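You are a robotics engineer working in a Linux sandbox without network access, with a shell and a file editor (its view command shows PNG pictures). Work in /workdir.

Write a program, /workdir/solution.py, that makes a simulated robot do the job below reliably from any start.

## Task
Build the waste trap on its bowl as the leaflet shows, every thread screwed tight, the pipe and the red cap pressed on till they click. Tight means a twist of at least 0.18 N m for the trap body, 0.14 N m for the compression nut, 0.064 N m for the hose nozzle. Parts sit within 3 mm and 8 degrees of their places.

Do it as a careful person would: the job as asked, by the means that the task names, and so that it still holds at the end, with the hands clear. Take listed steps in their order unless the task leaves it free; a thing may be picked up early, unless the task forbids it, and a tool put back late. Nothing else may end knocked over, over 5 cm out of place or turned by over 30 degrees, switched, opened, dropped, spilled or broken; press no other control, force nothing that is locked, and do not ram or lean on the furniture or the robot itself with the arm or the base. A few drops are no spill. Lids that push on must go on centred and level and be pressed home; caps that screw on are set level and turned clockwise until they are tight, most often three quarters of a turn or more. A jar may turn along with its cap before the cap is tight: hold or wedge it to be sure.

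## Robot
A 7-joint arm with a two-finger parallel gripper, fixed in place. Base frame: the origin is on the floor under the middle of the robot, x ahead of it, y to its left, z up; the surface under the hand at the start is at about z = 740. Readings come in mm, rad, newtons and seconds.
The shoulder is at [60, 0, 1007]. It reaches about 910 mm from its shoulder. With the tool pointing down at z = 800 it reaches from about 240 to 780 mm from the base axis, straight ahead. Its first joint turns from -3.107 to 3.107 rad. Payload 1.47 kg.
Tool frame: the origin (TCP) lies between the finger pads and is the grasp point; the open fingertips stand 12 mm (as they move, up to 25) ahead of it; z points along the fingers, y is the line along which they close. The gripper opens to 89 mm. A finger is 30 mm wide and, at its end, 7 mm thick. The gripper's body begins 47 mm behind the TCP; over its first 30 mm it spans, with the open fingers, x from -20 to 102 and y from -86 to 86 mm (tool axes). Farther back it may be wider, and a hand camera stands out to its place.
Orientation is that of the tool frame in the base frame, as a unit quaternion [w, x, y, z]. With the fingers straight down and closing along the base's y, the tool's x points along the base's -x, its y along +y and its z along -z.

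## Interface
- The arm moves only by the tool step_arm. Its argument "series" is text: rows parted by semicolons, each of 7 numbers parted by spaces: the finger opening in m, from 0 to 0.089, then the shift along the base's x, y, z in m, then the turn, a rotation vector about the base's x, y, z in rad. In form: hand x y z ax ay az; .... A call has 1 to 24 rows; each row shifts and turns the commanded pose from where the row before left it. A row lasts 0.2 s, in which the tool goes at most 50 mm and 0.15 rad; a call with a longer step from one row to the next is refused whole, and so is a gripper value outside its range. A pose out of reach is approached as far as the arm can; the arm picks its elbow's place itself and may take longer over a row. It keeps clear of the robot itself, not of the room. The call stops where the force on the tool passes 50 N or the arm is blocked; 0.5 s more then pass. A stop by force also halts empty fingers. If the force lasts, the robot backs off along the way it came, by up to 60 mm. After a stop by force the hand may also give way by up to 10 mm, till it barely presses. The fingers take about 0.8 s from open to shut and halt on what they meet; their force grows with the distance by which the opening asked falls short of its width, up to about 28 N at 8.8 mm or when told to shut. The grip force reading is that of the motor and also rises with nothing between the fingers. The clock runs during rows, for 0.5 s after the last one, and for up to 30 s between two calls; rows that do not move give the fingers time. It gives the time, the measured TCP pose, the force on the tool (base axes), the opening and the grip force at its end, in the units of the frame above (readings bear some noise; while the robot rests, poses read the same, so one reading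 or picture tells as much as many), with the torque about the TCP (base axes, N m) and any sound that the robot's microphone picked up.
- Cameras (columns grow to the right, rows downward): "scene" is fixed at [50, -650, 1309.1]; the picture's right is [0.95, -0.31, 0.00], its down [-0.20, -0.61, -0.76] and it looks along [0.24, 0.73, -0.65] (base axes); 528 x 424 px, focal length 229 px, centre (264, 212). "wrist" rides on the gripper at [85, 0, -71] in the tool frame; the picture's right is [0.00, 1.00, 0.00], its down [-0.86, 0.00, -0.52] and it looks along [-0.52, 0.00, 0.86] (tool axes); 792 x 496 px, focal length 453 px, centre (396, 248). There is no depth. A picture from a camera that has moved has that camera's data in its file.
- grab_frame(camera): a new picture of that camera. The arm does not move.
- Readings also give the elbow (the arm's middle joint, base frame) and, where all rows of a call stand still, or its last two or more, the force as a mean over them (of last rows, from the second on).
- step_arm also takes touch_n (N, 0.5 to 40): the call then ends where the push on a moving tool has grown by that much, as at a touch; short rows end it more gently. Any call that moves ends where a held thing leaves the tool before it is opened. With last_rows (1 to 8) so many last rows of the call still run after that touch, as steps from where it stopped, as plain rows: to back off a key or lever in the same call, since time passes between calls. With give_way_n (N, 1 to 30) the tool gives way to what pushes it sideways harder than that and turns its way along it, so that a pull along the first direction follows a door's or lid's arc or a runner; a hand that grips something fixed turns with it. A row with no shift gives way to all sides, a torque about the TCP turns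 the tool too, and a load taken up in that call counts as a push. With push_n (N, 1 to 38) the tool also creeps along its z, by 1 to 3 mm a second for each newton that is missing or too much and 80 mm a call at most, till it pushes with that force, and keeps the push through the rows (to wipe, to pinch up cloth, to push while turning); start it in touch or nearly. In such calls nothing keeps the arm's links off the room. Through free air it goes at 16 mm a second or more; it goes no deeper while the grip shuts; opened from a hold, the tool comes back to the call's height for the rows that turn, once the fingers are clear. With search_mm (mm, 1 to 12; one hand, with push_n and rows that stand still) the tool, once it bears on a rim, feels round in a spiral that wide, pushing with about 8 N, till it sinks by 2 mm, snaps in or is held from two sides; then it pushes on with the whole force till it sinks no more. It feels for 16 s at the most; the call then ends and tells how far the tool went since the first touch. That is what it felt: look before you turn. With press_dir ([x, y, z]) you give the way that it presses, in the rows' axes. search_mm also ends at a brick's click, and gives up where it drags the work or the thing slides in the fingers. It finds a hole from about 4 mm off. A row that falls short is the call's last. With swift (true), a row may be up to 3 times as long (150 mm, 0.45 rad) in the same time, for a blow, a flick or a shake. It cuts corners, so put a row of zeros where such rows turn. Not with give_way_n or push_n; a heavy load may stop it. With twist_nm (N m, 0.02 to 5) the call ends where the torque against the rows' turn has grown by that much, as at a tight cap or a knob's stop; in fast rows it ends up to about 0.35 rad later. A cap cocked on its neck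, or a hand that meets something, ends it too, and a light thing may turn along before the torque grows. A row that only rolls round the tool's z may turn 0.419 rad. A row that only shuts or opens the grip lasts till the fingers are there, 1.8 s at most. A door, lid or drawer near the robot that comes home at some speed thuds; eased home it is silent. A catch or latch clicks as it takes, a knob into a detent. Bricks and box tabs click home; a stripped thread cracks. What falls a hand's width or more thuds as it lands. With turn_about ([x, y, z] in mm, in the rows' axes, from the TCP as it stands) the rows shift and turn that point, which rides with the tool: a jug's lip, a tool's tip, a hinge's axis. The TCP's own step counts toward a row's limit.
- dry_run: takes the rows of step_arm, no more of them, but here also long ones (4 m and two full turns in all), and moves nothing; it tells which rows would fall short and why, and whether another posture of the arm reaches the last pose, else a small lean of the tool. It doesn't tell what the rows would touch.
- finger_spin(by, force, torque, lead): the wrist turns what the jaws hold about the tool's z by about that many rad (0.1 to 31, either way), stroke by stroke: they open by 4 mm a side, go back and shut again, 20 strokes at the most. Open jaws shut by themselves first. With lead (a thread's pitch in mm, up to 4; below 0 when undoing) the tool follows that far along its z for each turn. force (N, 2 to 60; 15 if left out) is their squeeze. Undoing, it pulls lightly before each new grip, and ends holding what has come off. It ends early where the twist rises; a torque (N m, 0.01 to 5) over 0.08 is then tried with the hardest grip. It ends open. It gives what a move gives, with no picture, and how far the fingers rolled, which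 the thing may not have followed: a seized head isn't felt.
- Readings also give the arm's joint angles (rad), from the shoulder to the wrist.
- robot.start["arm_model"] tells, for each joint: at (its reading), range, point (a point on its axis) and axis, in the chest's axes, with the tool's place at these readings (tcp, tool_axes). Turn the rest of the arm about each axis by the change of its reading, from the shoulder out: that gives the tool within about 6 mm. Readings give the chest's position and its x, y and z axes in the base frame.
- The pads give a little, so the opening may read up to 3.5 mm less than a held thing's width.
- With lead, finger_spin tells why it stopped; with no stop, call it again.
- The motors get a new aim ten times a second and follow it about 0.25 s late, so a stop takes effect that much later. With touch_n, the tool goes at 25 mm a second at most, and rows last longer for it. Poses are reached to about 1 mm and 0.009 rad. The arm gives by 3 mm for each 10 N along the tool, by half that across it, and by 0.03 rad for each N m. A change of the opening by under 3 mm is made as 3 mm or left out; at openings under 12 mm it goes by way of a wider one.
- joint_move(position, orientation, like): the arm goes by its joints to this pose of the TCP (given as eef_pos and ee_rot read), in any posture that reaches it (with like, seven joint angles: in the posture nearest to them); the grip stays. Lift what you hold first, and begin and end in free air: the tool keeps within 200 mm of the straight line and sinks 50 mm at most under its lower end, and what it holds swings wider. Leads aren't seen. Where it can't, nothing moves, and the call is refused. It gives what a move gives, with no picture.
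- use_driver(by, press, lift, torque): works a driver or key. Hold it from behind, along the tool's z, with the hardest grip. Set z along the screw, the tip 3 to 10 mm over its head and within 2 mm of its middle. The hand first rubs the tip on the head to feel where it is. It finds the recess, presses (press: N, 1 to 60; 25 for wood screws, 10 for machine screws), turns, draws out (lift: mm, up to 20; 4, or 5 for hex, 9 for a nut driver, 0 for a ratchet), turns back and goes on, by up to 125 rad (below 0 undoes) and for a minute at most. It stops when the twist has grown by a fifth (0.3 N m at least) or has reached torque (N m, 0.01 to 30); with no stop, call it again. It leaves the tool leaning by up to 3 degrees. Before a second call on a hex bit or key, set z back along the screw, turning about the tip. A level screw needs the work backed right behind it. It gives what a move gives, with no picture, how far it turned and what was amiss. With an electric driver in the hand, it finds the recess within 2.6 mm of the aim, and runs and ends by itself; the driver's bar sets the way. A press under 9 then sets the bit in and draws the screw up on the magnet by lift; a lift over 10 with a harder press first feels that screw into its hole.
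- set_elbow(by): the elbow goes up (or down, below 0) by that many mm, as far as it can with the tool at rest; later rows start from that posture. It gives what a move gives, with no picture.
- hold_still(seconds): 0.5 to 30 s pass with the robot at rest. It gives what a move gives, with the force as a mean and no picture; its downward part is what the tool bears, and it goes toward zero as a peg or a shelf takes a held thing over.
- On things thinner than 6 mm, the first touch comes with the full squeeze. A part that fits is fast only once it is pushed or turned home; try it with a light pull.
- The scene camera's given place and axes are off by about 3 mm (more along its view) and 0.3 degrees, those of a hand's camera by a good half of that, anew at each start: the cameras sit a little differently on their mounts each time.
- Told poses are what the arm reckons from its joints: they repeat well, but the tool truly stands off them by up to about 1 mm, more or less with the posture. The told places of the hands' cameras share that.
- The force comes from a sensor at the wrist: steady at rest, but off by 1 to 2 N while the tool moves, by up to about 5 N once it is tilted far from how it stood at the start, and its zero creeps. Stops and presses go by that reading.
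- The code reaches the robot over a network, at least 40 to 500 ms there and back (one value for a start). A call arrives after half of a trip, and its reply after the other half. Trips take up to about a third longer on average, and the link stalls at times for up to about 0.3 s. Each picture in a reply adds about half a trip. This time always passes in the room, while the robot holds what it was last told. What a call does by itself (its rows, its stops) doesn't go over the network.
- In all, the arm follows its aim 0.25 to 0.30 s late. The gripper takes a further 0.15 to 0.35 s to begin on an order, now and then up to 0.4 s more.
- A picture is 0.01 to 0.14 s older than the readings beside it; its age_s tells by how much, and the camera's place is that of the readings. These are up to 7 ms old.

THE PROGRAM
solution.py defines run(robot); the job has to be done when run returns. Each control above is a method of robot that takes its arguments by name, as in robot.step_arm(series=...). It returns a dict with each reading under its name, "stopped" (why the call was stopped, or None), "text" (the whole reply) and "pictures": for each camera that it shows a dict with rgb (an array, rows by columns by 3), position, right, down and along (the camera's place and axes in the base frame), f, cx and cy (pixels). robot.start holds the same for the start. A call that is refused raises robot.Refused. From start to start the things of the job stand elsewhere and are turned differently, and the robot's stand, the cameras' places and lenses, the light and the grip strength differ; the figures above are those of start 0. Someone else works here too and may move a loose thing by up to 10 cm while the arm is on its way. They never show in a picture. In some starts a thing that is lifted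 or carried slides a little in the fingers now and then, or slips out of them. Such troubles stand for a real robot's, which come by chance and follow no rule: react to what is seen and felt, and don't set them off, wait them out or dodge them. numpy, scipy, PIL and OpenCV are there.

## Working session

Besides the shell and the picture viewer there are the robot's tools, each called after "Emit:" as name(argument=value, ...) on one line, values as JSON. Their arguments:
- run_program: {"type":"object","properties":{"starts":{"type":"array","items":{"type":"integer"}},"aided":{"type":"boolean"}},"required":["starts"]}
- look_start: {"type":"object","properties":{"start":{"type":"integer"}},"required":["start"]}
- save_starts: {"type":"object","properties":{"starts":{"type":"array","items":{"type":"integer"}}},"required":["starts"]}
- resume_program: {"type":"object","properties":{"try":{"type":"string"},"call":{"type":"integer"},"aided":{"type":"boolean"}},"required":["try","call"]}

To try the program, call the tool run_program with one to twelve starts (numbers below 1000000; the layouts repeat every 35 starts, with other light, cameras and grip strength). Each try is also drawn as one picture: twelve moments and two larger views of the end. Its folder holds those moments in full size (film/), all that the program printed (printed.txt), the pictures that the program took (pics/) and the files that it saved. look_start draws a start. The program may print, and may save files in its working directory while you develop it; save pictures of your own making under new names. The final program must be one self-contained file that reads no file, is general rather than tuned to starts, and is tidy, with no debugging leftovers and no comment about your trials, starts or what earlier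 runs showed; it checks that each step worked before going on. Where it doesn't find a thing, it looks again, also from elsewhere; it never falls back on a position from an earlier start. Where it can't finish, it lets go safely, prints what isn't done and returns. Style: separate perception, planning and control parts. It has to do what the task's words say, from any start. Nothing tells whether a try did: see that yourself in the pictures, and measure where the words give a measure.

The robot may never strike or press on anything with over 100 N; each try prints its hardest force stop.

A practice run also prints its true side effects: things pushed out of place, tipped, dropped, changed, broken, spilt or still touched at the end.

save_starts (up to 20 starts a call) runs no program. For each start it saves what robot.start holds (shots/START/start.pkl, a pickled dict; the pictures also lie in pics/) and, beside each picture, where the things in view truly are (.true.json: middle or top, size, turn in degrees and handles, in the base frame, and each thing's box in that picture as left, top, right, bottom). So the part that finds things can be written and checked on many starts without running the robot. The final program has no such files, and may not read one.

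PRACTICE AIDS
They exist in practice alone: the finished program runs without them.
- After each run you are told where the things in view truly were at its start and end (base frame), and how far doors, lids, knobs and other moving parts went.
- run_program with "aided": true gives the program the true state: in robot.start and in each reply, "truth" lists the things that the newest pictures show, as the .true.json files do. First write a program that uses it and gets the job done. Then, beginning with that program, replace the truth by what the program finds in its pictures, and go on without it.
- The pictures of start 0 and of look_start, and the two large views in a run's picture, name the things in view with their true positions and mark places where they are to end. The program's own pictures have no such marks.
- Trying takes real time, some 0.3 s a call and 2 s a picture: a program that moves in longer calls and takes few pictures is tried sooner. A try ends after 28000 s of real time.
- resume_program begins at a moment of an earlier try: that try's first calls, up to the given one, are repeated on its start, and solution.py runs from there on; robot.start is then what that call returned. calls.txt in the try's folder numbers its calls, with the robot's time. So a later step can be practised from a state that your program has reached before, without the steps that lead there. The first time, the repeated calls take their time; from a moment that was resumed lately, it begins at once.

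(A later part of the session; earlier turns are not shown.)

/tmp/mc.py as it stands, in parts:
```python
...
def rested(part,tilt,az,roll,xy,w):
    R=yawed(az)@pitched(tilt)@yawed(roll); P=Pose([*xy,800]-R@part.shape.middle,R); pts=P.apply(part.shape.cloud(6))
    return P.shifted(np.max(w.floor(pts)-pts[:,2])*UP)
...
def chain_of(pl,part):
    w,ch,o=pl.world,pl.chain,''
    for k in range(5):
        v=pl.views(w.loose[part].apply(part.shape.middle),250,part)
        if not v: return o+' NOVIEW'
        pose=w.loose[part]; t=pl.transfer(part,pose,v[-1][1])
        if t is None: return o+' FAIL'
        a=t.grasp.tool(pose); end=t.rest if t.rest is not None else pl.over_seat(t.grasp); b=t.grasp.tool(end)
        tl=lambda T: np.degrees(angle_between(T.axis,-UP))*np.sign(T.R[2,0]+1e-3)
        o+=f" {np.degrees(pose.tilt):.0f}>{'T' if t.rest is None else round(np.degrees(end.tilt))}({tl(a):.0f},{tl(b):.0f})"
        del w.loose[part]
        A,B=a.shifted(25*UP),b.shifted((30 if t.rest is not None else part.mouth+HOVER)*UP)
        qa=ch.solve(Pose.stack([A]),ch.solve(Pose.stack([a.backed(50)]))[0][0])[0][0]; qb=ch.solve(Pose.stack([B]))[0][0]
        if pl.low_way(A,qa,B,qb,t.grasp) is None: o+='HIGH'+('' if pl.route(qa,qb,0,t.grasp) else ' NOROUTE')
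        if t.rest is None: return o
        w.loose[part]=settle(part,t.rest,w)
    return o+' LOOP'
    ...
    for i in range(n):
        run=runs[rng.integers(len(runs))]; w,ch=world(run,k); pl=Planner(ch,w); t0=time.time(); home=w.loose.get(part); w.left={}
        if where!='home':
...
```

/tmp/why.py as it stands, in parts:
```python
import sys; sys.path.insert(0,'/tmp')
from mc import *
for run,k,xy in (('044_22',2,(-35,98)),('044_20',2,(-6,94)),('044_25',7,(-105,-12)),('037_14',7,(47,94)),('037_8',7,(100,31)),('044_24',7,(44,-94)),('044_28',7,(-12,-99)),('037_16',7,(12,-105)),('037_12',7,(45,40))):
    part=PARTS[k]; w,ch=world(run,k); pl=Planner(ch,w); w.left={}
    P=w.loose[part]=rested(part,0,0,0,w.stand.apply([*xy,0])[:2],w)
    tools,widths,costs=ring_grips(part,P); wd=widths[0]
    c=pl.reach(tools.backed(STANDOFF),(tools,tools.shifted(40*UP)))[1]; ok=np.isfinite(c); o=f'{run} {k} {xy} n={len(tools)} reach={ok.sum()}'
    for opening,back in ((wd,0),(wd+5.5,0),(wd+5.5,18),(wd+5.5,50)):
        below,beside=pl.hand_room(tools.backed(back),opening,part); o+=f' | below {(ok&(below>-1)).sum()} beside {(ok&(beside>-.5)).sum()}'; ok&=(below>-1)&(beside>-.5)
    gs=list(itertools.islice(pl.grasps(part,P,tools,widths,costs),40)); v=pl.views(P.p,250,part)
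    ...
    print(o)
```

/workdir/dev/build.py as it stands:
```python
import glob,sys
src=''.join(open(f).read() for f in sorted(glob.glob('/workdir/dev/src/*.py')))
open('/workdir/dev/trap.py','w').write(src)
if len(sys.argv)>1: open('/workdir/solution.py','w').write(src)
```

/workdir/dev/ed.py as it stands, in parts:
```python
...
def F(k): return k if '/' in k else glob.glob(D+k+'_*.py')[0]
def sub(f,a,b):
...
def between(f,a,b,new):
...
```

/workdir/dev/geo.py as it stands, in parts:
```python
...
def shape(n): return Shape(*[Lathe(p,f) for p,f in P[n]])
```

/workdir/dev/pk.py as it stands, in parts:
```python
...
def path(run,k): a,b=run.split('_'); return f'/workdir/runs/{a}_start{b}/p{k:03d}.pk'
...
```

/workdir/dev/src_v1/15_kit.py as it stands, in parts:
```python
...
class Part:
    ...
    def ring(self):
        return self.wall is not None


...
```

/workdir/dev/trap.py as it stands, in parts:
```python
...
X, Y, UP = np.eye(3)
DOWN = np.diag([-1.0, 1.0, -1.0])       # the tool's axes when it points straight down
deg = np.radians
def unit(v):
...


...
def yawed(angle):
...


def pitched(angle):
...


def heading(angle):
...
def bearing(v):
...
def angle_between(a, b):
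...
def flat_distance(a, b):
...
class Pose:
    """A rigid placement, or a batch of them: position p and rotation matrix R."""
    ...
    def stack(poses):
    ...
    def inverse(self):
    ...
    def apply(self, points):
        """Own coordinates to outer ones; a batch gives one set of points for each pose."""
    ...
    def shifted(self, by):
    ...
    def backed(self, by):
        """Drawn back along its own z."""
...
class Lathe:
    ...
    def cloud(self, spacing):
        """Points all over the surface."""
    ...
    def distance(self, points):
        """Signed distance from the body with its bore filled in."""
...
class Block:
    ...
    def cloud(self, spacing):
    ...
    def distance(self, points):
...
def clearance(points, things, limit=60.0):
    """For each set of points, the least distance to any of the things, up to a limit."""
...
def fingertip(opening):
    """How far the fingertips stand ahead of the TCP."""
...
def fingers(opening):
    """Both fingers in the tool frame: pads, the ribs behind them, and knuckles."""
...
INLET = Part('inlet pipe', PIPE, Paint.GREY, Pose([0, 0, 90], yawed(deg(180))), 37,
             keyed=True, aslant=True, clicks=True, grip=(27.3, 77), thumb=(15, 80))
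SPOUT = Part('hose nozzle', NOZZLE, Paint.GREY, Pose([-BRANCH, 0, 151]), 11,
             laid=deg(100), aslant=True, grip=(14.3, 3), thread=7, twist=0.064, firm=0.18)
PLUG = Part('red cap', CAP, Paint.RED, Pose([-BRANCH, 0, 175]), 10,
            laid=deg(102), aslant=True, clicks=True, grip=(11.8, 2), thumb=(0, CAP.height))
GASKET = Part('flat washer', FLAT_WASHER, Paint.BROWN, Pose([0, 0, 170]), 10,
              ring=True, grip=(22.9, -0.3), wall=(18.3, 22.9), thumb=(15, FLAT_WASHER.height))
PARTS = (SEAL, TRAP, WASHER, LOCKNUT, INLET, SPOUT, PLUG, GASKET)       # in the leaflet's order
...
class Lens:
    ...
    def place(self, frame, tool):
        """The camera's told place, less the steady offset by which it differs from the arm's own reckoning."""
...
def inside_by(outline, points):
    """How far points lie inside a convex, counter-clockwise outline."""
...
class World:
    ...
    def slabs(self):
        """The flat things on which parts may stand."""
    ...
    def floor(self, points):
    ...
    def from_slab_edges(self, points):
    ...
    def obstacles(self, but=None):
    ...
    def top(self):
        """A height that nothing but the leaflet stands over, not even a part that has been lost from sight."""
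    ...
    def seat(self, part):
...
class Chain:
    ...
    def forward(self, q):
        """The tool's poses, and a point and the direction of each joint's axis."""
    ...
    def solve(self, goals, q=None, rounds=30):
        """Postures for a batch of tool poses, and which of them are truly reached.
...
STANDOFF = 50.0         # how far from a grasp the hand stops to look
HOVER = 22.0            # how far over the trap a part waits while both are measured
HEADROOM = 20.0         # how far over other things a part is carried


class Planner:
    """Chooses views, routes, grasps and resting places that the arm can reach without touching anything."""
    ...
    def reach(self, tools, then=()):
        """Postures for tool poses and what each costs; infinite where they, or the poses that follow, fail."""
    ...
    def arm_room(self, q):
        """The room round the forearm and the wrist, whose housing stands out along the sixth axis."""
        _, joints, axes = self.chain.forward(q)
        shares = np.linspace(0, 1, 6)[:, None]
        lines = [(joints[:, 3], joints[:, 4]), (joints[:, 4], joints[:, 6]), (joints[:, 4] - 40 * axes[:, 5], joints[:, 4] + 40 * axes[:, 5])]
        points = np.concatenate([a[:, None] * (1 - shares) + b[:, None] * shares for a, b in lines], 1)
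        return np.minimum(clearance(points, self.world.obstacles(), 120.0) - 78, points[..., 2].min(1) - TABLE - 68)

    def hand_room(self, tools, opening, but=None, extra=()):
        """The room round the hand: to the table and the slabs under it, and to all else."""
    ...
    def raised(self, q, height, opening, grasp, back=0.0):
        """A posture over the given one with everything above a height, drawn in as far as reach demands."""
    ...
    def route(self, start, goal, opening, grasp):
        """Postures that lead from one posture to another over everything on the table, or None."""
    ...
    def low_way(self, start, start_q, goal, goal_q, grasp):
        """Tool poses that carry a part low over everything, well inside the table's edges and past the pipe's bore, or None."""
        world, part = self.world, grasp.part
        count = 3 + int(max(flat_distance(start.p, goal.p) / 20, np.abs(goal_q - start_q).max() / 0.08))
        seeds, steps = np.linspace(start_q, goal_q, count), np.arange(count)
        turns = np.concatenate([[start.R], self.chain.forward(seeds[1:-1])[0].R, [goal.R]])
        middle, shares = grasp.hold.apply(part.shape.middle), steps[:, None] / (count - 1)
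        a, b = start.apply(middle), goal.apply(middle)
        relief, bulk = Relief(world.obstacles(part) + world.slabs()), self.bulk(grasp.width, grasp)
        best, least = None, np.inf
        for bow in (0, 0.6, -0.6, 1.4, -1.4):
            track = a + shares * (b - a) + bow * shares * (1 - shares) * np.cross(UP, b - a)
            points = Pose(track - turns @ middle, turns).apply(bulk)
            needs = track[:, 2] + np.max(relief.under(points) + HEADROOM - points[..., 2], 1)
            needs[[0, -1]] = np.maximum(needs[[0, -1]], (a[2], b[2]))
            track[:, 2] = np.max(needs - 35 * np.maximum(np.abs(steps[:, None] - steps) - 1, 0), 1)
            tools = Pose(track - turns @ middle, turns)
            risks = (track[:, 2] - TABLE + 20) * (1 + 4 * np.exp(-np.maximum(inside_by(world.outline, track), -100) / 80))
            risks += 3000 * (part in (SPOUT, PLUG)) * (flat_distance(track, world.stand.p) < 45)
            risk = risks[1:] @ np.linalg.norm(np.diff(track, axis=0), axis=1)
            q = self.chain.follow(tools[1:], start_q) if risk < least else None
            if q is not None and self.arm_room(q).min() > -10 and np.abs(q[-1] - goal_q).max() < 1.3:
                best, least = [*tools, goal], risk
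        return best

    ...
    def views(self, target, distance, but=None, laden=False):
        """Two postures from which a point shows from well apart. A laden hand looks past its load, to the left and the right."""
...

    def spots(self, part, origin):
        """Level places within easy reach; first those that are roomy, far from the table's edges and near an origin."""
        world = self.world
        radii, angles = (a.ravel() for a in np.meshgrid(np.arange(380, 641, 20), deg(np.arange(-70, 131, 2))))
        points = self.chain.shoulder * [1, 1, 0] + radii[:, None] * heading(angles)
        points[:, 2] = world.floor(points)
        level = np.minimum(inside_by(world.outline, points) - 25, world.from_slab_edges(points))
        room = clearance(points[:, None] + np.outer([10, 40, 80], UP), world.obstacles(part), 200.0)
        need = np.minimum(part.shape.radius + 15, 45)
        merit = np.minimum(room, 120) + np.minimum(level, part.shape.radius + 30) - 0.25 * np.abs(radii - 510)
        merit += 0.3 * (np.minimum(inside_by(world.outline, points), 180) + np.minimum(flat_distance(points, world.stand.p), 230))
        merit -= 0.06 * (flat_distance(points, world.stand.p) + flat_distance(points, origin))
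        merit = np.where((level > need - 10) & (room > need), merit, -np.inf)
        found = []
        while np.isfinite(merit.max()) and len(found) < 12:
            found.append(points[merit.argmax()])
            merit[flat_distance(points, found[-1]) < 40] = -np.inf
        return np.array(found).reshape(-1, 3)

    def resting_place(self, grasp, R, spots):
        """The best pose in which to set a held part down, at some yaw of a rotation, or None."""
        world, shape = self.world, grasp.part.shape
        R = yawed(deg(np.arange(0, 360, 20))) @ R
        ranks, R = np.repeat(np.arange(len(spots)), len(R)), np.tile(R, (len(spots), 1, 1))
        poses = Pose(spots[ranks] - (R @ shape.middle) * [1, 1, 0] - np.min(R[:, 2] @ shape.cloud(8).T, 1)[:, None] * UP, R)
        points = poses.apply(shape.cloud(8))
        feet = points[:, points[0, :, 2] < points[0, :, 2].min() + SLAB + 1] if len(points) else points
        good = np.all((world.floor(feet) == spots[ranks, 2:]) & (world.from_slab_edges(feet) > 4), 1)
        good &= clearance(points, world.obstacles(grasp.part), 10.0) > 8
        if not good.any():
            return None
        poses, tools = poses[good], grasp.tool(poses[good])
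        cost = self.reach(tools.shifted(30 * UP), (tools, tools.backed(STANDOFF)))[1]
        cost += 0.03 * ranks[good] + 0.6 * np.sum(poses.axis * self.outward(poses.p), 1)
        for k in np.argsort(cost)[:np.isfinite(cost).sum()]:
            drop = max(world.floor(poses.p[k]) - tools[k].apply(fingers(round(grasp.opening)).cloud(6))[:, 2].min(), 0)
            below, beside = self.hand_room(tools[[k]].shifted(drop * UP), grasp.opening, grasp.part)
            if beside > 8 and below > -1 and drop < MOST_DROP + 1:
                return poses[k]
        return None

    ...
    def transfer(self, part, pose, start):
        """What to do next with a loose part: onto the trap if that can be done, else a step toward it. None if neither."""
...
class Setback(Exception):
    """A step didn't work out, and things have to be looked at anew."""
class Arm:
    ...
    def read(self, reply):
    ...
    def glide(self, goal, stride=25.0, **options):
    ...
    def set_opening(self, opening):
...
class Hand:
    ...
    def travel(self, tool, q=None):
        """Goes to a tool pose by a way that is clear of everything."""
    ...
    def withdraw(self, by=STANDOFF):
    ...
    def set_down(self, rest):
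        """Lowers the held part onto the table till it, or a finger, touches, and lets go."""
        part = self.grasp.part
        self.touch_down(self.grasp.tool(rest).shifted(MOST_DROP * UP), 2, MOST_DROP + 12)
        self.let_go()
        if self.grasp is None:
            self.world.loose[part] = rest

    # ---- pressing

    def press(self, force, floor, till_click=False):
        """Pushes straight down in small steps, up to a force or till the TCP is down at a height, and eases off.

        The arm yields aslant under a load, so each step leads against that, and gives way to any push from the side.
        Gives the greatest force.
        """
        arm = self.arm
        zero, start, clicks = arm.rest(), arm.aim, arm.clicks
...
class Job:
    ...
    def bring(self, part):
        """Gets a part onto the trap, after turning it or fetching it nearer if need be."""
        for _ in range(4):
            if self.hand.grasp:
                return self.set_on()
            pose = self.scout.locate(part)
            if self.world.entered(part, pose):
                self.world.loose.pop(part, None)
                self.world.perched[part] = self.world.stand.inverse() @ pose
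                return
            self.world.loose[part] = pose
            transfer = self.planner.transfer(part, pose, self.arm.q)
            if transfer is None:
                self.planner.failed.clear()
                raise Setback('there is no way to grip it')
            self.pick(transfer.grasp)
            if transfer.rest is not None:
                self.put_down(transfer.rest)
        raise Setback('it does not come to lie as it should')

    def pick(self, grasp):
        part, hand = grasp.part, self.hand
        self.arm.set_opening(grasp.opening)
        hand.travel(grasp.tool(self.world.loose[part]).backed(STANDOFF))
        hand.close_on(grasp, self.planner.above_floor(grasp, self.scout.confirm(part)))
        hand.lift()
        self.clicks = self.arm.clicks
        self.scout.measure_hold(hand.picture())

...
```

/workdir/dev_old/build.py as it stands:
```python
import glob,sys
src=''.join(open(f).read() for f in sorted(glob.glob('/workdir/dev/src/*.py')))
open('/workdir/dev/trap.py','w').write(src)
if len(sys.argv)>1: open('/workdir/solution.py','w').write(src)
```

```bash
cd /workdir && cat dev/ed.py && python3 - <<'E'
import sys; sys.path.insert(0,'dev')
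from ed import *
sub('40',"""        lines = [(joints[:, 3], joints[:, 4]), (joints[:, 4], joints[:, 6]), (joints[:, 4] - 40 * axes[:, 5], joints[:, 4] + 40 * axes[:, 5])]
""","""        lines = [(joints[:, 3], joints[:, 4]), (joints[:, 4] - 40 * axes[:, 5], joints[:, 4] + 40 * axes[:, 5])]
""")
E
python3 dev/build.py; sed -i 's/home=w.loose.get(part)/home=w.loose.get(part,w.stand.shifted([200,0,0]))/' /tmp/mc.py; python3 /tmp/why.py; grep -B12 -A6 "missed it" runs/044_start*/log.txt | grep -v "^--" | cut -c1-200 | head -60
```

```text
D='/workdir/dev/src/'
import glob
def F(k): return k if '/' in k else glob.glob(D+k+'_*.py')[0]
def sub(f,a,b):
    f=F(f); s=open(f).read(); assert s.count(a)==1,(f,s.count(a),a); open(f,'w').write(s.replace(a,b))
def between(f,a,b,new):
    f=F(f); s=open(f).read(); i=s.index(a); j=s.index(b,i) if b else len(s); open(f,'w').write(s[:i]+new+s[j:])
044_22 2 (-35, 98) n=432 reach=375 | below 119 beside 21 | below 0 beside 2 | below 0 beside 0 | below 0 beside 0 grasps 0 seat 0 appr 0
044_20 2 (-6, 94) n=432 reach=372 | below 108 beside 33 | below 0 beside 4 | below 0 beside 0 | below 0 beside 0 grasps 0 seat 0 appr 0
044_25 7 (-105, -12) n=432 reach=269 | below 158 beside 6 | below 0 beside 0 | below 0 beside 0 | below 0 beside 0 grasps 0 seat 0 appr 0
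037_14 7 (47, 94) n=432 reach=322 | below 98 beside 143 | below 20 beside 31 | below 20 beside 20 | below 20 beside 20 grasps 6 seat 6 appr 6
037_8 7 (100, 31) n=432 reach=310 | below 131 beside 185 | below 63 beside 90 | below 63 beside 63 | below 63 beside 63 grasps 18 seat 18 appr 10
044_24 7 (44, -94) n=432 reach=297 | below 104 beside 211 | below 48 beside 72 | below 48 beside 48 | below 48 beside 48 grasps 15 seat 15 appr 10
044_28 7 (-12, -99) n=432 reach=154 | below 94 beside 69 | below 42 beside 50 | below 42 beside 39 | below 39 beside 39 grasps 9 seat 9 appr 8
037_16 7 (12, -105) n=432 reach=295 | below 156 beside 227 | below 78 beside 104 | below 78 beside 78 | below 78 beside 75 grasps 18 seat 18 appr 10
037_12 7 (45, 40) n=432 reach=372 | below 129 beside 6 | below 0 beside 0 | below 0 beside 0 | below 0 beside 0 grasps 0 seat 0 appr 0
runs/044_start18/log.txt-#136 step_1  p=[180.8 572.8 934.6] tl=16.2 j7=-0.86 F=[ 0.2 -0.3 -0.3] T=[0.06, -0.04, 0.02] w=63.6/64 ff=0.1 
runs/044_start18/log.txt-#137 joint  p=[180.9 572.3 950.5] tl=16.2 j7=-0.87 F=[ 0.  -0.1 -0.2] T=[0.01, -0.01, 0.01] w=63.6/64 ff=0.1 
runs/044_start18/log.txt-#138 joint  p=[243.5 565.1 939.8] tl=0.0 j7=0.01 F=[ 0.1 -0.3  0. ] T=[0.05, 0.01, 0.02] w=63.6/64 ff=0.1 
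runs/044_start18/log.txt-#139 joint  p=[243.  564.5 881.8] tl=0.0 j7=0.01 F=[ 0.3 -0.2 -0.5] T=[0.04, 0.06, 0.01] w=63.6/64 ff=0.0 
runs/044_start18/log.txt-#140 step_1  p=[243.1 564.6 882.1] tl=0.0 j7=0.01 F=[ 0.3 -0.1 -0.1] T=[0.03, 0.04, 0.01] w=63.6/64 ff=0.1 
runs/044_start18/log.txt-==   recheck(trap body pic24) -> <[243.8 565.4 753.1] t0.0 y126.5> mid[236.1 575.9 788.1] true@0:[237.0, 575.0, 787.0] t0 y37.0 z[752.0, 822.0]
runs/044_start18/log.txt-#142 step_8 {'touch_n': 6} p=[243.9 565.4 842.3] tl=0.0 j7=0.02 F=[ 0.5 -0.5  0. ] T=[0.08, 0.06, 0.01] w=63.6/64 ff=0.0 
runs/044_start18/log.txt-#143 step_6 {'touch_n': 4} p=[244.  565.4 831.8] tl=0.0 j7=0.02 F=[0.5 0.  0.3] T=[0.0, 0.06, 0.03] w=63.6/64 ff=0.1 
runs/044_start18/log.txt-#144 step_1  p=[243.9 565.5 832.2] tl=0.0 j7=0.02 F=[0.2 0.1 0.2] T=[-0.01, 0.03, 0.04] w=0.0/0 ff=21.7 
runs/044_start18/log.txt-#145 step_1  p=[243.9 565.5 832.1] tl=0.0 j7=0.02 F=[0.2 0.1 0.1] T=[0.0, 0.03, 0.03] w=63.3/64 ff=0.1 
runs/044_start18/log.txt-#146 step_3  p=[243.7 565.3 844. ] tl=0.1 j7=0.02 F=[ 0.4 -0.2  0. ] T=[0.05, 0.05, 0.01] w=63.3/64 ff=0.0 
runs/044_start18/log.txt-#147 step_2  p=[244.2 565.6 882.1] tl=0.0 j7=0.02 F=[ 0.3 -0.1  0.1] T=[0.03, 0.03, 0.02] w=63.3/64 ff=0.1 
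runs/044_start18/log.txt:==   close_on SETBACK the fingers missed it
runs/044_start18/log.txt:== pick SETBACK the fingers missed it
runs/044_start18/log.txt-== recover() #147 t=234
runs/044_start18/log.txt-#148 step_3  p=[244.  565.4 894.1] tl=0.1 j7=0.02 F=[0.2 0.  0. ] T=[0.01, 0.03, 0.02] w=63.3/64 ff=0.1 
runs/044_start18/log.txt-#149 step_2  p=[244.1 565.4 922.4] tl=0.1 j7=0.02 F=[ 0.2  0.1 -0.2] T=[0.01, 0.04, 0.01] w=63.3/64 ff=0.0 
runs/044_start18/log.txt-== find_loose(trap body) #149 t=236
runs/044_start18/log.txt-#150 step_1  p=[244.1 565.5 922.3] tl=0.0 j7=0.02 F=[ 0.3 -0.1  0.1] T=[0.02, 0.05, 0.02] w=88.8/89 ff=0.2 
runs/044_start18/log.txt-#151 joint  p=[210.8 565.1 942.4] tl=9.1 j7=-1.17 F=[ 0.2 -0.3  0. ] T=[0.05, 0.03, 0.03] w=88.8/89 ff=0.1 
runs/044_start18/log.txt-#455 step_1  p=[255.1 252.8 951.2] tl=48.4 j7=-1.40 F=[-0.3  0.4 -0.7] T=[0.03, -0.11, -0.01] w=37.7/38 ff=0.0 
runs/044_start18/log.txt-#456 joint  p=[255.1 253.1 997.3] tl=48.3 j7=-1.55 F=[-0.3  0.4 -0.8] T=[-0.01, -0.12, -0.03] w=37.7/38 ff=0.2 
runs/044_start18/log.txt-#457 joint  p=[310.3 266.4 990.7] tl=0.3 j7=0.03 F=[-0.6  0.1 -0.6] T=[0.01, -0.08, 0.03] w=37.7/38 ff=0.0 
runs/044_start18/log.txt-#458 joint  p=[310.1 266.7 979.5] tl=0.3 j7=0.03 F=[-0.5  0.1 -0.1] T=[0.01, -0.08, 0.03] w=37.7/38 ff=0.0 
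runs/044_start18/log.txt-#459 step_1  p=[310.2 266.6 979.1] tl=0.3 j7=0.03 F=[-0.6  0.1 -0.1] T=[0.01, -0.12, 0.03] w=37.4/38 ff=0.1 
runs/044_start18/log.txt-==     track_stand() -> True <[358.1 313.  740.9] t0.0 y42.9>true@0:[358.0, 312.0, 770.0] t0 y43.0 z[740.0, 801.0]
runs/044_start18/log.txt-#461 step_8 {'touch_n': 6} p=[311.2 266.2 939.7] tl=0.3 j7=0.03 F=[-0.6  0.4 -0.3] T=[-0.04, -0.09, 0.03] w=37.4/38 ff=0.0 
runs/044_start18/log.txt-#462 step_6 {'touch_n': 4} p=[311.2 266.6 930.3] tl=0.3 j7=0.03 F=[-0.9  0.1 -0.2] T=[0.01, -0.12, 0.03] w=37.7/38 ff=0.0 
runs/044_start18/log.txt-#463 step_1  p=[311.2 266.7 930.3] tl=0.3 j7=0.03 F=[-0.8  0.2 -0.3] T=[0.01, -0.1, 0.03] w=0.0/0 ff=20.1 
runs/044_start18/log.txt-#464 step_1  p=[311.2 266.7 930.3] tl=0.3 j7=0.03 F=[-0.8  0.3 -0.3] T=[-0.03, -0.13, 0.03] w=38.1/38 ff=0.0 
runs/044_start18/log.txt-#465 step_4  p=[311.3 266.4 942.4] tl=0.3 j7=0.03 F=[-0.8  0.2 -0.6] T=[-0.01, -0.11, 0.03] w=38.1/38 ff=0.0 
runs/044_start18/log.txt-#466 step_2  p=[311.2 266.2 981.1] tl=0.1 j7=0.03 F=[-0.4  0.3 -0.4] T=[0.0, -0.04, 0.03] w=38.1/38 ff=0.1 
runs/044_start18/log.txt:==     close_on SETBACK the fingers missed it
runs/044_start18/log.txt:==   regrasp SETBACK the fingers missed it
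runs/044_start18/log.txt:== screw_home SETBACK the fingers missed it
runs/044_start18/log.txt-== recover() #466 t=967
runs/044_start18/log.txt-#467 step_4  p=[311.6 266.4 992.7] tl=0.3 j7=0.03 F=[-0.8  0.4 -0.3] T=[-0.03, -0.1, 0.02] w=38.1/38 ff=0.1 
runs/044_start18/log.txt-#468 step_2  p=[ 311.5  266.5 1020. ] tl=0.3 j7=0.03 F=[-0.7  0.3 -0.4] T=[-0.01, -0.09, 0.02] w=38.1/38 ff=0.0 
runs/044_start18/log.txt-== inspect(hose nozzle) #468 t=970
runs/044_start18/log.txt-#469 step_1  p=[ 311.4  266.5 1020.3] tl=0.3 j7=0.03 F=[-0.6  0.3 -0.5] T=[0.02, -0.08, 0.02] w=88.8/89 ff=0.0 
runs/044_start18/log.txt-#470 joint  p=[ 318.6  272.4 1028. ] tl=4.7 j7=-1.27 F=[-0.6  0.7 -0.5] T=[-0.09, -0.09, 0.04] w=88.8/89 ff=0.1 
runs/044_start18/log.txt-#552 step_1  p=[300.7 204.1 949.8] tl=46.7 j7=1.86 F=[-0.7  0.2 -0.8] T=[0.08, -0.11, -0.08] w=37.4/38 ff=0.0 
runs/044_start18/log.txt-#553 joint  p=[300.8 204.  996.1] tl=46.7 j7=1.96 F=[-0.7 -0.2 -0.8] T=[0.13, -0.1, -0.05] w=37.4/38 ff=0.0 
runs/044_start18/log.txt-#554 joint  p=[310.8 265.8 992.3] tl=0.1 j7=-0.50 F=[-0.7  0.  -0.1] T=[0.03, -0.11, 0.03] w=37.4/38 ff=0.1 
runs/044_start18/log.txt-#555 joint  p=[310.7 265.6 981.5] tl=0.2 j7=-0.50 F=[-0.8  0.1  0.1] T=[0.02, -0.11, 0.02] w=37.4/38 ff=0.0 
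runs/044_start18/log.txt-#556 step_1  p=[310.7 265.6 981.8] tl=0.1 j7=-0.50 F=[-0.8  0.2  0. ] T=[0.01, -0.1, 0.02] w=37.4/38 ff=0.1 
runs/044_start18/log.txt-==     track_stand() -> True <[358.1 313.  740.9] t0.0 y43.1>true@0:[358.0, 312.0, 770.0] t0 y43.0 z[740.0, 801.0]
runs/044_start18/log.txt-#558 step_8 {'touch_n': 6} p=[310.5 267.1 941.7] tl=0.2 j7=-0.50 F=[-0.8 -0.1 -0.3] T=[0.04, -0.11, 0.02] w=37.4/38 ff=0.1 
runs/044_start18/log.txt-#559 step_6 {'touch_n': 4} p=[311.1 267.6 931.9] tl=0.2 j7=-0.50 F=[-0.3  0.  -0.2] T=[0.03, -0.05, 0.03] w=37.4/38 ff=0.1 
runs/044_start18/log.txt-#560 step_1  p=[311.1 267.6 931.9] tl=0.2 j7=-0.50 F=[-0.5 -0.  -0.2] T=[0.04, -0.07, 0.03] w=0.0/0 ff=21.9 
runs/044_start18/log.txt-#561 step_1  p=[311.1 267.6 931.9] tl=0.2 j7=-0.50 F=[-0.5 -0.  -0.2] T=[0.03, -0.03, 0.03] w=38.1/38 ff=0.1 
runs/044_start18/log.txt-#562 step_4  p=[310.9 267.3 944. ] tl=0.1 j7=-0.50 F=[-0.6  0.  -0.3] T=[0.03, -0.08, 0.02] w=38.1/38 ff=0.1 
runs/044_start18/log.txt-#563 step_2  p=[310.7 267.  981.8] tl=0.1 j7=-0.50 F=[-0.4  0.  -0.3] T=[0.02, -0.07, 0.02] w=38.1/38 ff=0.1 
runs/044_start18/log.txt:==     close_on SETBACK the fingers missed it
runs/044_start18/log.txt:==   regrasp SETBACK the fingers missed it
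runs/044_start18/log.txt:== screw_home SETBACK the fingers missed it
runs/044_start18/log.txt-== recover() #563 t=1148
runs/044_start18/log.txt-#564 step_4  p=[311.  267.2 994.5] tl=0.1 j7=-0.50 F=[-0.5  0.  -0.3] T=[0.02, -0.08, 0.02] w=38.1/38 ff=0.1 
runs/044_start18/log.txt-#565 step_2  p=[ 310.6  267.  1021.7] tl=0.2 j7=-0.50 F=[-0.5  0.1 -0.6] T=[0.01, -0.05, 0.03] w=38.1/38 ff=0.2 
runs/044_start18/log.txt-== inspect(hose nozzle) #565 t=1151
```

```bash
cd /workdir && ls runs/046_start53/pics | wc -l; ls runs/046_start53/pics | tail -3; grep -c . runs/046_start53/calls.txt; sed -n 500,560p runs/046_start53/calls.txt | tr '\n' ';' | cut -c1-2000; grep -l "missed it" runs/0[34]*/log.txt
```

```text
196
664_wrist.png
667_wrist.json
667_wrist.png
614
500 1277.5 s step_arm;501 1279.4 s step_arm;502 1280.8 s step_arm;503 1282.8 s step_arm;504 1284.4 s joint_move;505 1286.9 s joint_move;506 1288.2 s joint_move;507 1289.3 s step_arm;508 1289.8 s grab_frame;509 1291.5 s joint_move;510 1294.1 s joint_move;511 1295.6 s joint_move;512 1296.8 s step_arm;513 1297.3 s grab_frame;514 1299.8 s joint_move;515 1302.3 s joint_move;516 1303.7 s joint_move;517 1304.9 s step_arm;518 1305.4 s grab_frame;519 1307.0 s joint_move;520 1309.5 s joint_move;521 1310.9 s joint_move;522 1312.1 s step_arm;523 1312.7 s grab_frame;524 1316.0 s step_arm;525 1320.0 s joint_move;526 1321.2 s step_arm;527 1321.6 s grab_frame;528 1324.5 s step_arm;529 1326.6 s step_arm;530 1328.3 s step_arm;531 1330.1 s step_arm;532 1331.3 s step_arm;533 1332.5 s step_arm;534 1333.0 s grab_frame;535 1345.0 s step_arm;536 1350.9 s step_arm;537 1352.1 s step_arm;538 1352.5 s grab_frame;539 1355.2 s step_arm;540 1359.4 s step_arm;541 1360.7 s step_arm;542 1361.9 s step_arm;543 1362.3 s grab_frame;544 1364.2 s step_arm;545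 1365.8 s step_arm;546 1367.3 s step_arm;547 1369.2 s step_arm;548 1370.7 s joint_move;549 1371.8 s step_arm;550 1372.3 s grab_frame;551 1375.5 s step_arm;552 1378.3 s step_arm;553 1379.7 s step_arm;554 1380.8 s step_arm;555 1382.0 s step_arm;556 1383.2 s step_arm;557 1384.4 s step_arm;558 1385.6 s step_arm;559 1386.8 s step_arm;560 1387.9 s step_arm;
runs/031_start12/log.txt
runs/031_start18/log.txt
runs/033_start9/log.txt
runs/041_start11/log.txt
runs/044_start18/log.txt
runs/044_start24/log.txt
```

```bash
cd /workdir && python3 - <<'E'
import sys; sys.path.insert(0,'dev')
from ed import *
between('40','    def spots(self, part, origin):','    def resting_place(','''    def rate_places(self, part, points):
        """How good places are to grip a part at (roomy, easy to reach, far from edges), and whether it can be set down there."""
        world, inside = self.world, inside_by(self.world.outline, points)
        level = np.minimum(inside - 25, world.from_slab_edges(points))
        room = clearance(points[:, None] + np.outer([10, 40, 80], UP), world.obstacles(part), 200.0)
        merit = np.minimum(room, 120) + np.minimum(level, part.shape.radius + 30)
        merit += 0.3 * (np.minimum(inside, 180) + np.minimum(flat_distance(points, world.stand.p), 230))
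        need = np.minimum(part.shape.radius + 15, 45)
        return merit - 0.25 * np.abs(flat_distance(points, self.chain.shoulder) - 510), (level > need - 10) & (room > need)

    def spots(self, part, origin):
        """Places to set a part down; first the good ones that are near an origin and the trap."""
        radii, angles = (a.ravel() for a in np.meshgrid(np.arange(380, 641, 20), deg(np.arange(-70, 131, 2))))
        points = self.chain.shoulder * [1, 1, 0] + radii[:, None] * heading(angles)
        points[:, 2] = self.world.floor(points)
        merit, fit = self.rate_places(part, points)
        merit = np.where(fit, merit - 0.06 * (flat_distance(points, self.world.stand.p) + flat_distance(points, origin)), -np.inf)
        found = []
        while np.isfinite(merit.max()) and len(found) < 12:
            found.append(points[merit.argmax()])
            merit[flat_distance(points, found[-1]) < 40] = -np.inf
        return np.array(found).reshape(-1, 3)

''')
s=open(F('40')).read()
s+='''
    # ---- shoves

    def slides(self, part, pose):
        """Shifts by which a part can slide over the table or down off a slab, the one to the best place first."""
        world, points, things = self.world, pose.apply(part.shape.cloud(6)), self.world.obstacles(part)
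        if np.min(points[:, 2] - world.floor(points)) > 4:
            return []
        shifts = np.concatenate([length * heading(deg(np.arange(0, 360, 20))) for length in (35, 60, 85)])
        swept = np.concatenate([points + share * shifts[:, None] for share in np.linspace(0.1, 1, 10)], 1)
        free = clearance(swept, things) > min(clearance(points, things), 2) - 1
        free &= np.min(swept[..., 2] - world.floor(swept.reshape(-1, 3)).reshape(swept.shape[:2]), 1) > -5
        places = np.append(pose.apply(part.shape.middle)[:2], points[:, 2].min()) + np.vstack([shifts, np.zeros(3)])
        merit = self.rate_places(part, places)[0]
        free &= (merit[:-1] > merit[-1] + 5) & (inside_by(world.outline, places[:-1]) > 40)
        return shifts[free][np.argsort(-merit[:-1][free])]

    def shove(self, part, pose, start):
        """How to slide a part that can't be gripped where it lies: a pose for the shut fingers, and their shift. None if there is none.

        The fingertips go down to the floor behind it, or inside a ring.
        """
        points, tips = pose.apply(part.shape.cloud(4)), fingers(0).cloud(4)
        foot = np.append(pose.apply(part.shape.middle)[:2], points[:, 2].min() + 1)
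        yaws, slants, leads = (a.ravel() for a in np.meshgrid(deg(np.arange(0, 360, 30)), deg(np.arange(-45, 46, 15)),
                                                              np.arange(-part.shape.radius - 20, 12, 4)))
        for shift in self.slides(part, pose):
            way, turns = unit(shift), yawed(bearing(shift) + yaws) @ pitched(slants) @ DOWN
            corners = np.outer(-15 * np.sign(turns[:, 2, 0].round(2)), X) + fingertip(0) * UP
            tools = Pose(foot + np.outer(leads, way) - np.einsum('nij,nj->ni', turns, corners), turns)
            gaps = [fingers(0).distance(at.inverse().apply(points)).min(1) for at in (tools, tools.backed(8), tools.shifted(7 * way))]
            some = np.flatnonzero((gaps[0] > 2.5) & (gaps[1] > 2.5) & (gaps[2] < 0))
            if not len(some):
                continue
            tools = tools[some]
            stations = [tools, tools.backed(18), tools.shifted(shift / 2), tools.shifted(shift), tools.shifted(shift).backed(STANDOFF)]
            q, cost = self.reach(tools.backed(STANDOFF), stations)
            cost += slants[some] ** 2 + 0.5 * np.abs(np.cos(yaws[some])) * (leads[some] < -10)
            for at in stations:
                below, beside = self.hand_room(at, 0, part)
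                cost += np.where((below > 0) & (beside > 1), 0.03 * np.maximum(8 - beside, 0), np.inf)
            for k in np.argsort(cost)[:min(np.isfinite(cost).sum(), 3)]:
                if self.route(start, q[k], 0, None) is not None:
                    return tools[k], shift
        return None
'''
s=s.replace("points, tips = pose.apply(part.shape.cloud(4)), fingers(0).cloud(4)","points = pose.apply(part.shape.cloud(4))")
open(F('40'),'w').write(s)
sub('50','''    # ---- pressing
''','''    def shove(self, tool, shift):
        """Goes in from the standoff with the fingers shut, feels for the floor, and sweeps along just over it."""
        arm = self.arm
        felt = arm.glide(tool.backed(10), 5, touch_n=6) or arm.glide(tool, 1, touch_n=3) or arm.shift(-4 * UP, 0.8, touch_n=2)
        if felt and np.linalg.norm(arm.pose.p - tool.p) < 5:
            arm.shift(1.2 * UP)
            arm.shift(shift, 4, touch_n=6)
            arm.shift(-2 * unit(shift))
        self.withdraw()

    # ---- pressing
''')
sub('60','''            if transfer is None:
                self.planner.failed.clear()
                raise Setback('there is no way to grip it')
            self.pick(transfer.grasp)
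''','''            if transfer is None:
                self.shove(part)
                continue
            self.pick(transfer.grasp)
''')
sub('60','''    def pick(self, grasp):
''','''    def shove(self, part):
        """Slides a part that can't be gripped where it lies to a better place."""
        pose = self.world.loose[part]
        self.planner.failed.clear()
        stroke = self.planner.shove(part, pose, self.arm.q)
        if stroke is None:
            raise Setback('there is no way to grip it')
        tool, shift = stroke
        self.arm.set_opening(0)
        self.hand.travel(tool.backed(STANDOFF))
        self.hand.shove(tool, shift)
        self.world.loose[part] = pose.shifted(shift)

    def pick(self, grasp):
''')
sub('40','''            risks += 3000 * (part in (SPOUT, PLUG)) * (flat_distance(track, world.stand.p) < 45)
''','''            risks += 3000 * (part in TRAPS) * (flat_distance(track, world.seat(TRAPS.get(part, part)).p) < 45)
''')
sub('40','''HEADROOM = 20.0         # how far over other things a part is carried
''','''HEADROOM = 20.0         # how far over other things a part is carried
TRAPS = {SPOUT: INLET, PLUG: INLET, GASKET: SPOUT}      # parts that would be lost in another, or caught round it, if they fell on it
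''')
sub('40','''well inside the table's edges and past the pipe's bore, or None."""''','''well inside the table's edges and past its pitfall, or None."""''')
s=open(F('40')).read().replace('TRAPS','PITFALLS'); open(F('40'),'w').write(s)
sub('/tmp/mc.py',"""        if t is None: return o+' FAIL'
""","""        if t is None:
            st=pl.shove(part,pose,v[-1][1])
            if st is None: return o+' FAIL'
            o+=f' shove({np.degrees(angle_between(st[0].axis,-UP)):.0f},{np.linalg.norm(st[1]):.0f})'
            P=pose.shifted(st[1]); pts=P.apply(part.shape.cloud(6)); w.loose[part]=P.shifted(np.max(w.floor(pts)-pts[:,2])*UP); continue
""")
E
python3 dev/build.py; (timeout 500 python3 /tmp/mc.py 7 24 near > /tmp/m7.txt 2>&1 &) ; timeout 500 python3 /tmp/mc.py 2 24 near 2>&1 | grep -v " 0>T(0,0) .s$" ; timeout 300 python3 /tmp/mc.py 0 16 near 2>&1;  cat /tmp/m7.txt
```

```text
Traceback (most recent call last):
  File "/tmp/mc.py", line 40, in <module>
    run=runs[rng.integers(len(runs))]; w,ch=world(run,k); pl=Planner(ch,w); t0=time.time(); home=w.loose.get(part,w.stand.shifted([200,0,0])); w.left={}
                                                                                                                  ^^^^^^^^^^^^^^^
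AttributeError: 'NoneType' object has no attribute 'shifted'
044_25 [ 95. -34.] r434  0>T(0,0) 1s
044_22 [-43. -47.] r435  shove(30,85) 0>T(0,0) 3s
037_15 [-15. 104.] r537  0>T(0,0) 1s
037_14 [93. 57.] r454  0>T(0,0) 1s
044_25 [-105.  -12.] r626  shove(30,35) 0>T(0,0) 8s
044_24 [  -2. -105.] r525  0>T(0,0) 1s
037_12 [-108.    8.] r493  shove(15,85) 0>T(0,0) 3s
044_25 [-30. 104.] r548  0>T(0,0) 1s
037_14 [47. 94.] r492  0>T(0,0) 0s
037_8 [100.  31.] r559  0>T(0,0) 1s
044_21 [-101.  -15.] r497  shove(15,60) 0>T(0,0) 3s
037_12 [45. 40.] r413  shove(30,85) 0>T(0,0) 3s
044_24 [ 44. -94.] r558  0>T(0,0) 1s
044_24 [-102.  -36.] r404  shove(15,35) 0>T(0,0) 3s
044_28 [-99.  16.] r599  shove(15,85) 0>T(0,0) 3s
```

```bash
cd /workdir && cat > /tmp/why4.py <<'E'
import sys; sys.path.insert(0,'/tmp')
from mc import *
import cProfile,pstats,signal
def h(*a): raise KeyboardInterrupt
signal.signal(signal.SIGALRM,h)
for run,k,xy in (('037_15',7,(-45,29)),('044_25',2,(-35,-47))):
    part=PARTS[k]; w,ch=world(run,k); pl=Planner(ch,w); w.left={}
    P=w.loose[part]=rested(part,0,0,0,w.stand.apply([*xy,0])[:2],w)
    pr=cProfile.Profile(); signal.alarm(40)
    try: pr.enable(); print(chain_of(pl,part))
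    except KeyboardInterrupt: print('timeout')
    pr.disable(); signal.alarm(0); pstats.Stats(pr).sort_stats('cumtime').print_stats(12)
E
python3 /tmp/why4.py 2>&1 | grep -v "^$" | cut -c1-150; ps aux | grep mc.py | head
```

```text
 shove(45,85) 0>T(0,0)
         1295581 function calls (1295508 primitive calls) in 3.427 seconds
   Ordered by: cumulative time
   List reduced from 301 to 12 due to restriction <12>
   ncalls  tottime  percall  cumtime  percall filename:lineno(function)
        1    0.000    0.000    3.427    3.427 /tmp/mc.py:14(chain_of)
      154    0.510    0.003    1.764    0.011 /workdir/dev/trap.py:307(clearance)
       25    0.001    0.000    1.747    0.070 /workdir/dev/trap.py:1513(hand_room)
        2    0.000    0.000    1.725    0.863 /workdir/dev/trap.py:1774(transfer)
        3    0.000    0.000    1.623    0.541 /workdir/dev/trap.py:1783(moves)
        4    0.000    0.000    1.623    0.406 /workdir/dev/trap.py:1789(moved)
        4    0.002    0.000    1.589    0.397 /workdir/dev/trap.py:1663(grasps)
       11    0.004    0.000    1.584    0.144 /workdir/dev/trap.py:1639(sound_grasps)
        1    0.001    0.001    1.176    1.176 /workdir/dev/trap.py:1821(shove)
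       67    0.085    0.001    1.142    0.017 /workdir/dev/trap.py:1270(solve)
       16    0.001    0.000    0.987    0.062 /workdir/dev/trap.py:1491(reach)
    14071    0.958    0.000    0.958    0.000 {method 'reduce' of 'numpy.ufunc' objects}
 0>T(11,11)
         550491 function calls (550463 primitive calls) in 1.223 seconds
   Ordered by: cumulative time
   List reduced from 296 to 12 due to restriction <12>
   ncalls  tottime  percall  cumtime  percall filename:lineno(function)
        1    0.000    0.000    1.223    1.223 /tmp/mc.py:14(chain_of)
        1    0.000    0.000    0.890    0.890 /workdir/dev/trap.py:1774(transfer)
        2    0.000    0.000    0.734    0.367 /workdir/dev/trap.py:1789(moved)
        2    0.000    0.000    0.734    0.367 /workdir/dev/trap.py:1783(moves)
        2    0.001    0.000    0.721    0.361 /workdir/dev/trap.py:1663(grasps)
        4    0.001    0.000    0.719    0.180 /workdir/dev/trap.py:1639(sound_grasps)
       26    0.040    0.002    0.640    0.025 /workdir/dev/trap.py:1270(solve)
        7    0.000    0.000    0.540    0.077 /workdir/dev/trap.py:1491(reach)
       11    0.001    0.000    0.488    0.044 /workdir/dev/trap.py:1513(hand_room)
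       64    0.138    0.002    0.487    0.008 /workdir/dev/trap.py:307(clearance)
      556    0.145    0.000    0.359    0.001 /workdir/dev/trap.py:1248(forward)
     5273    0.266    0.000    0.266    0.000 {method 'reduce' of 'numpy.ufunc' objects}
agent    12107  0.0  0.0   7696  3240 ?        S    02:27   0:00 timeout 500 python3 /tmp/mc.py 7 24 near
agent    12134  0.0  0.0   4320  2652 ?        S    02:28   0:00 grep mc.py
```

```bash
cd /workdir && sleep 20; tail -9 /tmp/m7.txt; sed -i "s/w,ch=world(run,k); pl=Planner(ch,w); t0/w,ch=world(run,max(k,1)); w.built.pop(part,None); pl=Planner(ch,w); t0/" /tmp/mc.py; (timeout 280 python3 /tmp/mc.py 6 30 near > /tmp/m6.txt 2>&1 &) ; timeout 200 python3 /tmp/mc.py 0 20 near 2>&1 | grep -v "r[0-9]*  0>T(0,0) .s$"; echo; timeout 200 python3 /tmp/mc.py 5 20 near 2>&1; echo; cat /tmp/m6.txt
```

```text
037_15 [-45.  29.] r507  shove(45,85) 0>T(0,0) 3s
044_27 [-31. -43.] r554  FAIL 24s
044_28 [ 97. -16.] r612  0>T(0,0) 1s
044_23 [-97. -28.] r640  shove(30,85) 0>T(0,0) 3s
044_28 [-12. -99.] r697  0>T(0,0) 0s
037_15 [-48. -98.] r529  0>T(0,0) 0s
044_25 [   3. -110.] r544  0>T(0,0) 1s
037_16 [  12. -105.] r574  0>T(0,0) 1s
037_17 [97. 17.] r451  0>T(0,0) 0s
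Traceback (most recent call last):
  File "/tmp/mc.py", line 40, in <module>
    run=runs[rng.integers(len(runs))]; w,ch=world(run,max(k,1)); w.built.pop(part,None); pl=Planner(ch,w); t0=time.time(); home=w.loose.get(part,w.stand.shifted([200,0,0])); w.left={}
                                            ~~~~~^^^^^^^^^^^^^^
  File "/tmp/mc.py", line 6, in world
    w=World(); dev.restore(w,pickle.load(open(f"/workdir/runs/{run.replace('_','_start')}/ck{k}.pk",'rb'))[2])
                                         ~~~~^^^^^^^^^^^^^^^^^^^^^^^^^^^^^^^^^^^^^^^^^^^^^^^^^^^^^^^^^^^^
FileNotFoundError: [Errno 2] No such file or directory: '/workdir/runs/044_start19/ck1.pk'

044_25 [-55.  20.] r574  0>T(70,70) 7s
037_13 [-104.   -4.] r407  180>100(-40,40) 104>0(-34,70) 0>T(0,0) 2s
044_21 [-49.  87.] r488  0>T(0,0) 1s
044_23 [100.   1.] r467  104>0(-34,70) 0>T(0,0) 1s
037_16 [ -3. 109.] r364  180>100(-40,40) 104>0(64,-40) 0>T(0,0) 4s
044_22 [-47.  48.] r502  FAIL 23s
044_23 [48. 28.] r489  104>100(-16,-10) 104>0(65,-40) 0>T(0,0) 3s
037_17 [-95.  -5.] r496  180>100(-40,40) 104>0(-34,70) 0>T(0,0) 2s
037_12 [  6. -96.] r554  0>T(0,0) 1s
037_11 [ 26. -47.] r551  0>0(-10,-10) 0>T(0,0) 3s
044_18 [-47.  -4.] r385  180>100(-50,30)HIGH NOROUTE 104>T(34,-70) 3s
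037_17 [  13. -106.] r356  104>0(-34,70) 0>T(0,0) 1s
044_28 [-106.  -29.] r644  0>T(0,0) 0s
044_25 [44. 53.] r473  0>T(0,0) 1s
044_23 [18. 45.] r504  180>100(-40,40)HIGH NOROUTE 104>0(-34,70) 0>T(0,0) 3s
044_27 [-27. -43.] r556  180>100(-40,40) 104>0(-34,70) 0>T(0,0) 2s
037_17 [-102.  -23.] r485  104>0(-34,70) 0>T(0,0) 2s
044_18 [ 93. -50.] r525  180>100(-40,40) 104>100(4,0) 104>T(56,-50) 3s
044_23 [-98. -16.] r634  0>0(-10,-10) 0>T(0,0) 2s
037_16 [ 28. -98.] r565  104>T(-37,70) 1s

044_25 [-55.  20.] r574  180>102(58,-20) 90>0(50,-40) 0>T(0,0) 3s
037_13 [-104.   -5.] r406  0>0(-10,-10) 0>T(0,0) 2s
044_22 [99. 37.] r405  180>102(48,-30)HIGH NOROUTE 90>0(50,-40) 0>T(0,0) 3s
037_17 [ 37. -93.] r359  90>0(-20,70) 0>T(0,0) 2s
037_15 [-108.  -13.] r450  0>0(-10,-10) 0>T(0,0) 2s
044_22 [-47.  48.] r502  FAIL 17s
044_23 [ 58. -21.] r513  0>102(72,-30) 90>0(-20,70) 0>T(0,0) 6s
044_27 [56. 30.] r525  90>102(-15,10) 90>0(50,-40) 0>T(0,0) 3s
037_15 [86. 41.] r637  0>T(0,0) 1s
044_27 [ 33. -55.] r589  0>T(0,0) 1s
037_8 [-43. -18.] r420  FAIL 15s
044_27 [-37. -39.] r549  0>102(72,-30) 90>0(-20,70) 0>T(0,0) 7s
044_22 [  -7. -107.] r371  90>0(-30,60)HIGH 0>T(0,0) 2s
037_17 [ 21. 108.] r555  90>0(61,-30) 0>T(0,0) 1s
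037_8 [-31. -86.] r383  0>T(0,0) 1s
```

```bash
cd /workdir && cat > /tmp/why5.py <<'E'
import sys; sys.path.insert(0,'/tmp')
from mc import *
np.set_printoptions(precision=2,suppress=True,linewidth=200)
for run,k,xy,tl in (('044_22',6,(99,37),180),('044_18',5,(-47,-4),180),('044_23',5,(18,45),180),('044_22',6,(-7,-107),90)):
    part=PARTS[k]; w,ch=world(run,k); pl=Planner(ch,w); w.left={}
    pose=w.loose[part]=rested(part,deg(tl),0,0,w.stand.apply([*xy,0])[:2],w)
    v=pl.views(pose.p,250,part); t=pl.transfer(part,pose,v[-1][1]); a=t.grasp.tool(pose); b=t.grasp.tool(t.rest); del w.loose[part]
    A,B=a.shifted(25*UP),b.shifted(30*UP)
    qa=ch.solve(Pose.stack([A]),ch.solve(Pose.stack([a.backed(50)]))[0][0])[0][0]; qb=ch.solve(Pose.stack([B]))[0][0]
    print(run,A.p,B.p,'\n',qa,'\n',qb,pl.low_way(A,qa,B,qb,t.grasp) is not None,pl.route(qa,qb,0,t.grasp) is not None,pl.route(qa,qb,t.grasp.width,t.grasp) is not None)
    print(' room at A',pl.hand_room(Pose.stack([a,a.shifted(12*UP),A]),t.grasp.width),clearance(Pose.stack([a,a.shifted(12*UP),A]).apply(t.grasp.hold.apply(part.shape.cloud(4))),w.obstacles()))
    for extra,back in itertools.product((0,120),(0,80)):
        vias=[pl.raised(q,w.top()+30+extra,t.grasp.width,t.grasp,back) for q in (qa,qb)]
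        if any(x is None for x in vias): print(extra,back,[x is None for x in vias]); continue
        o=[]
        for x,y in zip([qa]+vias,vias+[qb]):
            ps=np.linspace(x,y,12); path=ch.forward(ps)[0]
            o.append((np.minimum(*pl.hand_room(path,t.grasp.width)).min().round(),clearance((path@t.grasp.hold).apply(part.shape.cloud(8)),w.obstacles()+w.slabs()).min().round(),pl.arm_room(ps).min().round()))
        print(extra,back,np.array(o).tolist())
E
python3 /tmp/why5.py
```

```text
044_22 [389.57 219.72 794.72] [516.78 149.33 808.68] 
 [ 0.59  0.41 -0.    2.96 -0.   -1.07  0.  ] 
 [ 0.32  0.65 -0.    1.57 -0.01  1.44 -0.02] False False False
 room at A (array([1.76, 7.  , 7.  ]), array([19.07, 19.07, 19.05])) [44.58 44.57 44.57]
0 0 [[-2.0, 23.0, 42.0], [7.0, 60.0, 42.0], [7.0, 30.0, 42.0]]
0 80 [[2.0, 23.0, 42.0], [7.0, 60.0, 42.0], [7.0, 30.0, 42.0]]
120 0 [[-10.0, 23.0, 42.0], [7.0, 60.0, 42.0], [7.0, 30.0, 42.0]]
120 80 [[-7.0, 23.0, 42.0], [7.0, 60.0, 42.0], [7.0, 30.0, 42.0]]
044_18 [309.82 268.18 810.94] [294.51 498.46 805.38] 
 [ 1.06 -0.14 -0.17  2.86 -2.54  0.5  -0.34] 
 [ 1.28  0.85 -0.07  1.26 -0.2   1.5   2.68] False False False
 room at A (array([4.33, 7.  , 7.  ]), array([6.97, 5.97, 6.41])) [0.68 0.5  3.12]
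0 0 [[-7.0, -7.0, 42.0], [7.0, 32.0, 42.0], [7.0, 45.0, 42.0]]
0 80 [[0.0, -9.0, 42.0], [7.0, 53.0, 42.0], [7.0, 45.0, 42.0]]
120 0 [[-11.0, -9.0, 42.0], [7.0, 60.0, 42.0], [7.0, 45.0, 42.0]]
120 80 [[-8.0, -6.0, 42.0], [7.0, 60.0, 42.0], [7.0, 45.0, 42.0]]
044_23 [387.95 361.78 814.21] [229.46 503.16 804.29] 
 [0.75 0.19 0.06 2.4  1.74 0.35 0.92] 
 [ 1.5   0.85 -0.11  1.31 -0.34  1.55  2.56] False True True
 room at A (array([7., 7., 7.]), array([ 4.43, -2.22, -6.27])) [ 0.68  2.1  -6.17]
0 0 [[-7.0, -9.0, 42.0], [7.0, 33.0, 42.0], [7.0, 60.0, 42.0]]
0 80 [[-7.0, -7.0, 42.0], [7.0, 49.0, 42.0], [7.0, 60.0, 42.0]]
120 0 [[-10.0, -15.0, 42.0], [7.0, 60.0, 42.0], [7.0, 60.0, 42.0]]
120 80 [[-7.0, -8.0, 42.0], [7.0, 60.0, 42.0], [7.0, 60.0, 42.0]]
044_22 [244.97 320.26 792.93] [278.33 491.48 798.66] 
 [ 1.05  0.01  0.    2.62 -0.06  0.49 -2.03] 
 [ 1.17  0.38 -0.01  2.14 -0.03  0.45  0.14] True True True
 room at A (array([2.29, 7.  , 7.  ]), array([25., 25., 25.])) [60. 60. 60.]
0 0 [[7.0, 34.0, 42.0], [7.0, 60.0, 42.0], [7.0, 43.0, 42.0]]
0 80 [[7.0, 34.0, 42.0], [7.0, 60.0, 42.0], [7.0, 43.0, 42.0]]
120 0 [[7.0, 34.0, 42.0], [7.0, 60.0, 42.0], [7.0, 43.0, 42.0]]
120 80 [[7.0, 34.0, 42.0], [7.0, 60.0, 42.0], [7.0, 43.0, 42.0]]
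```

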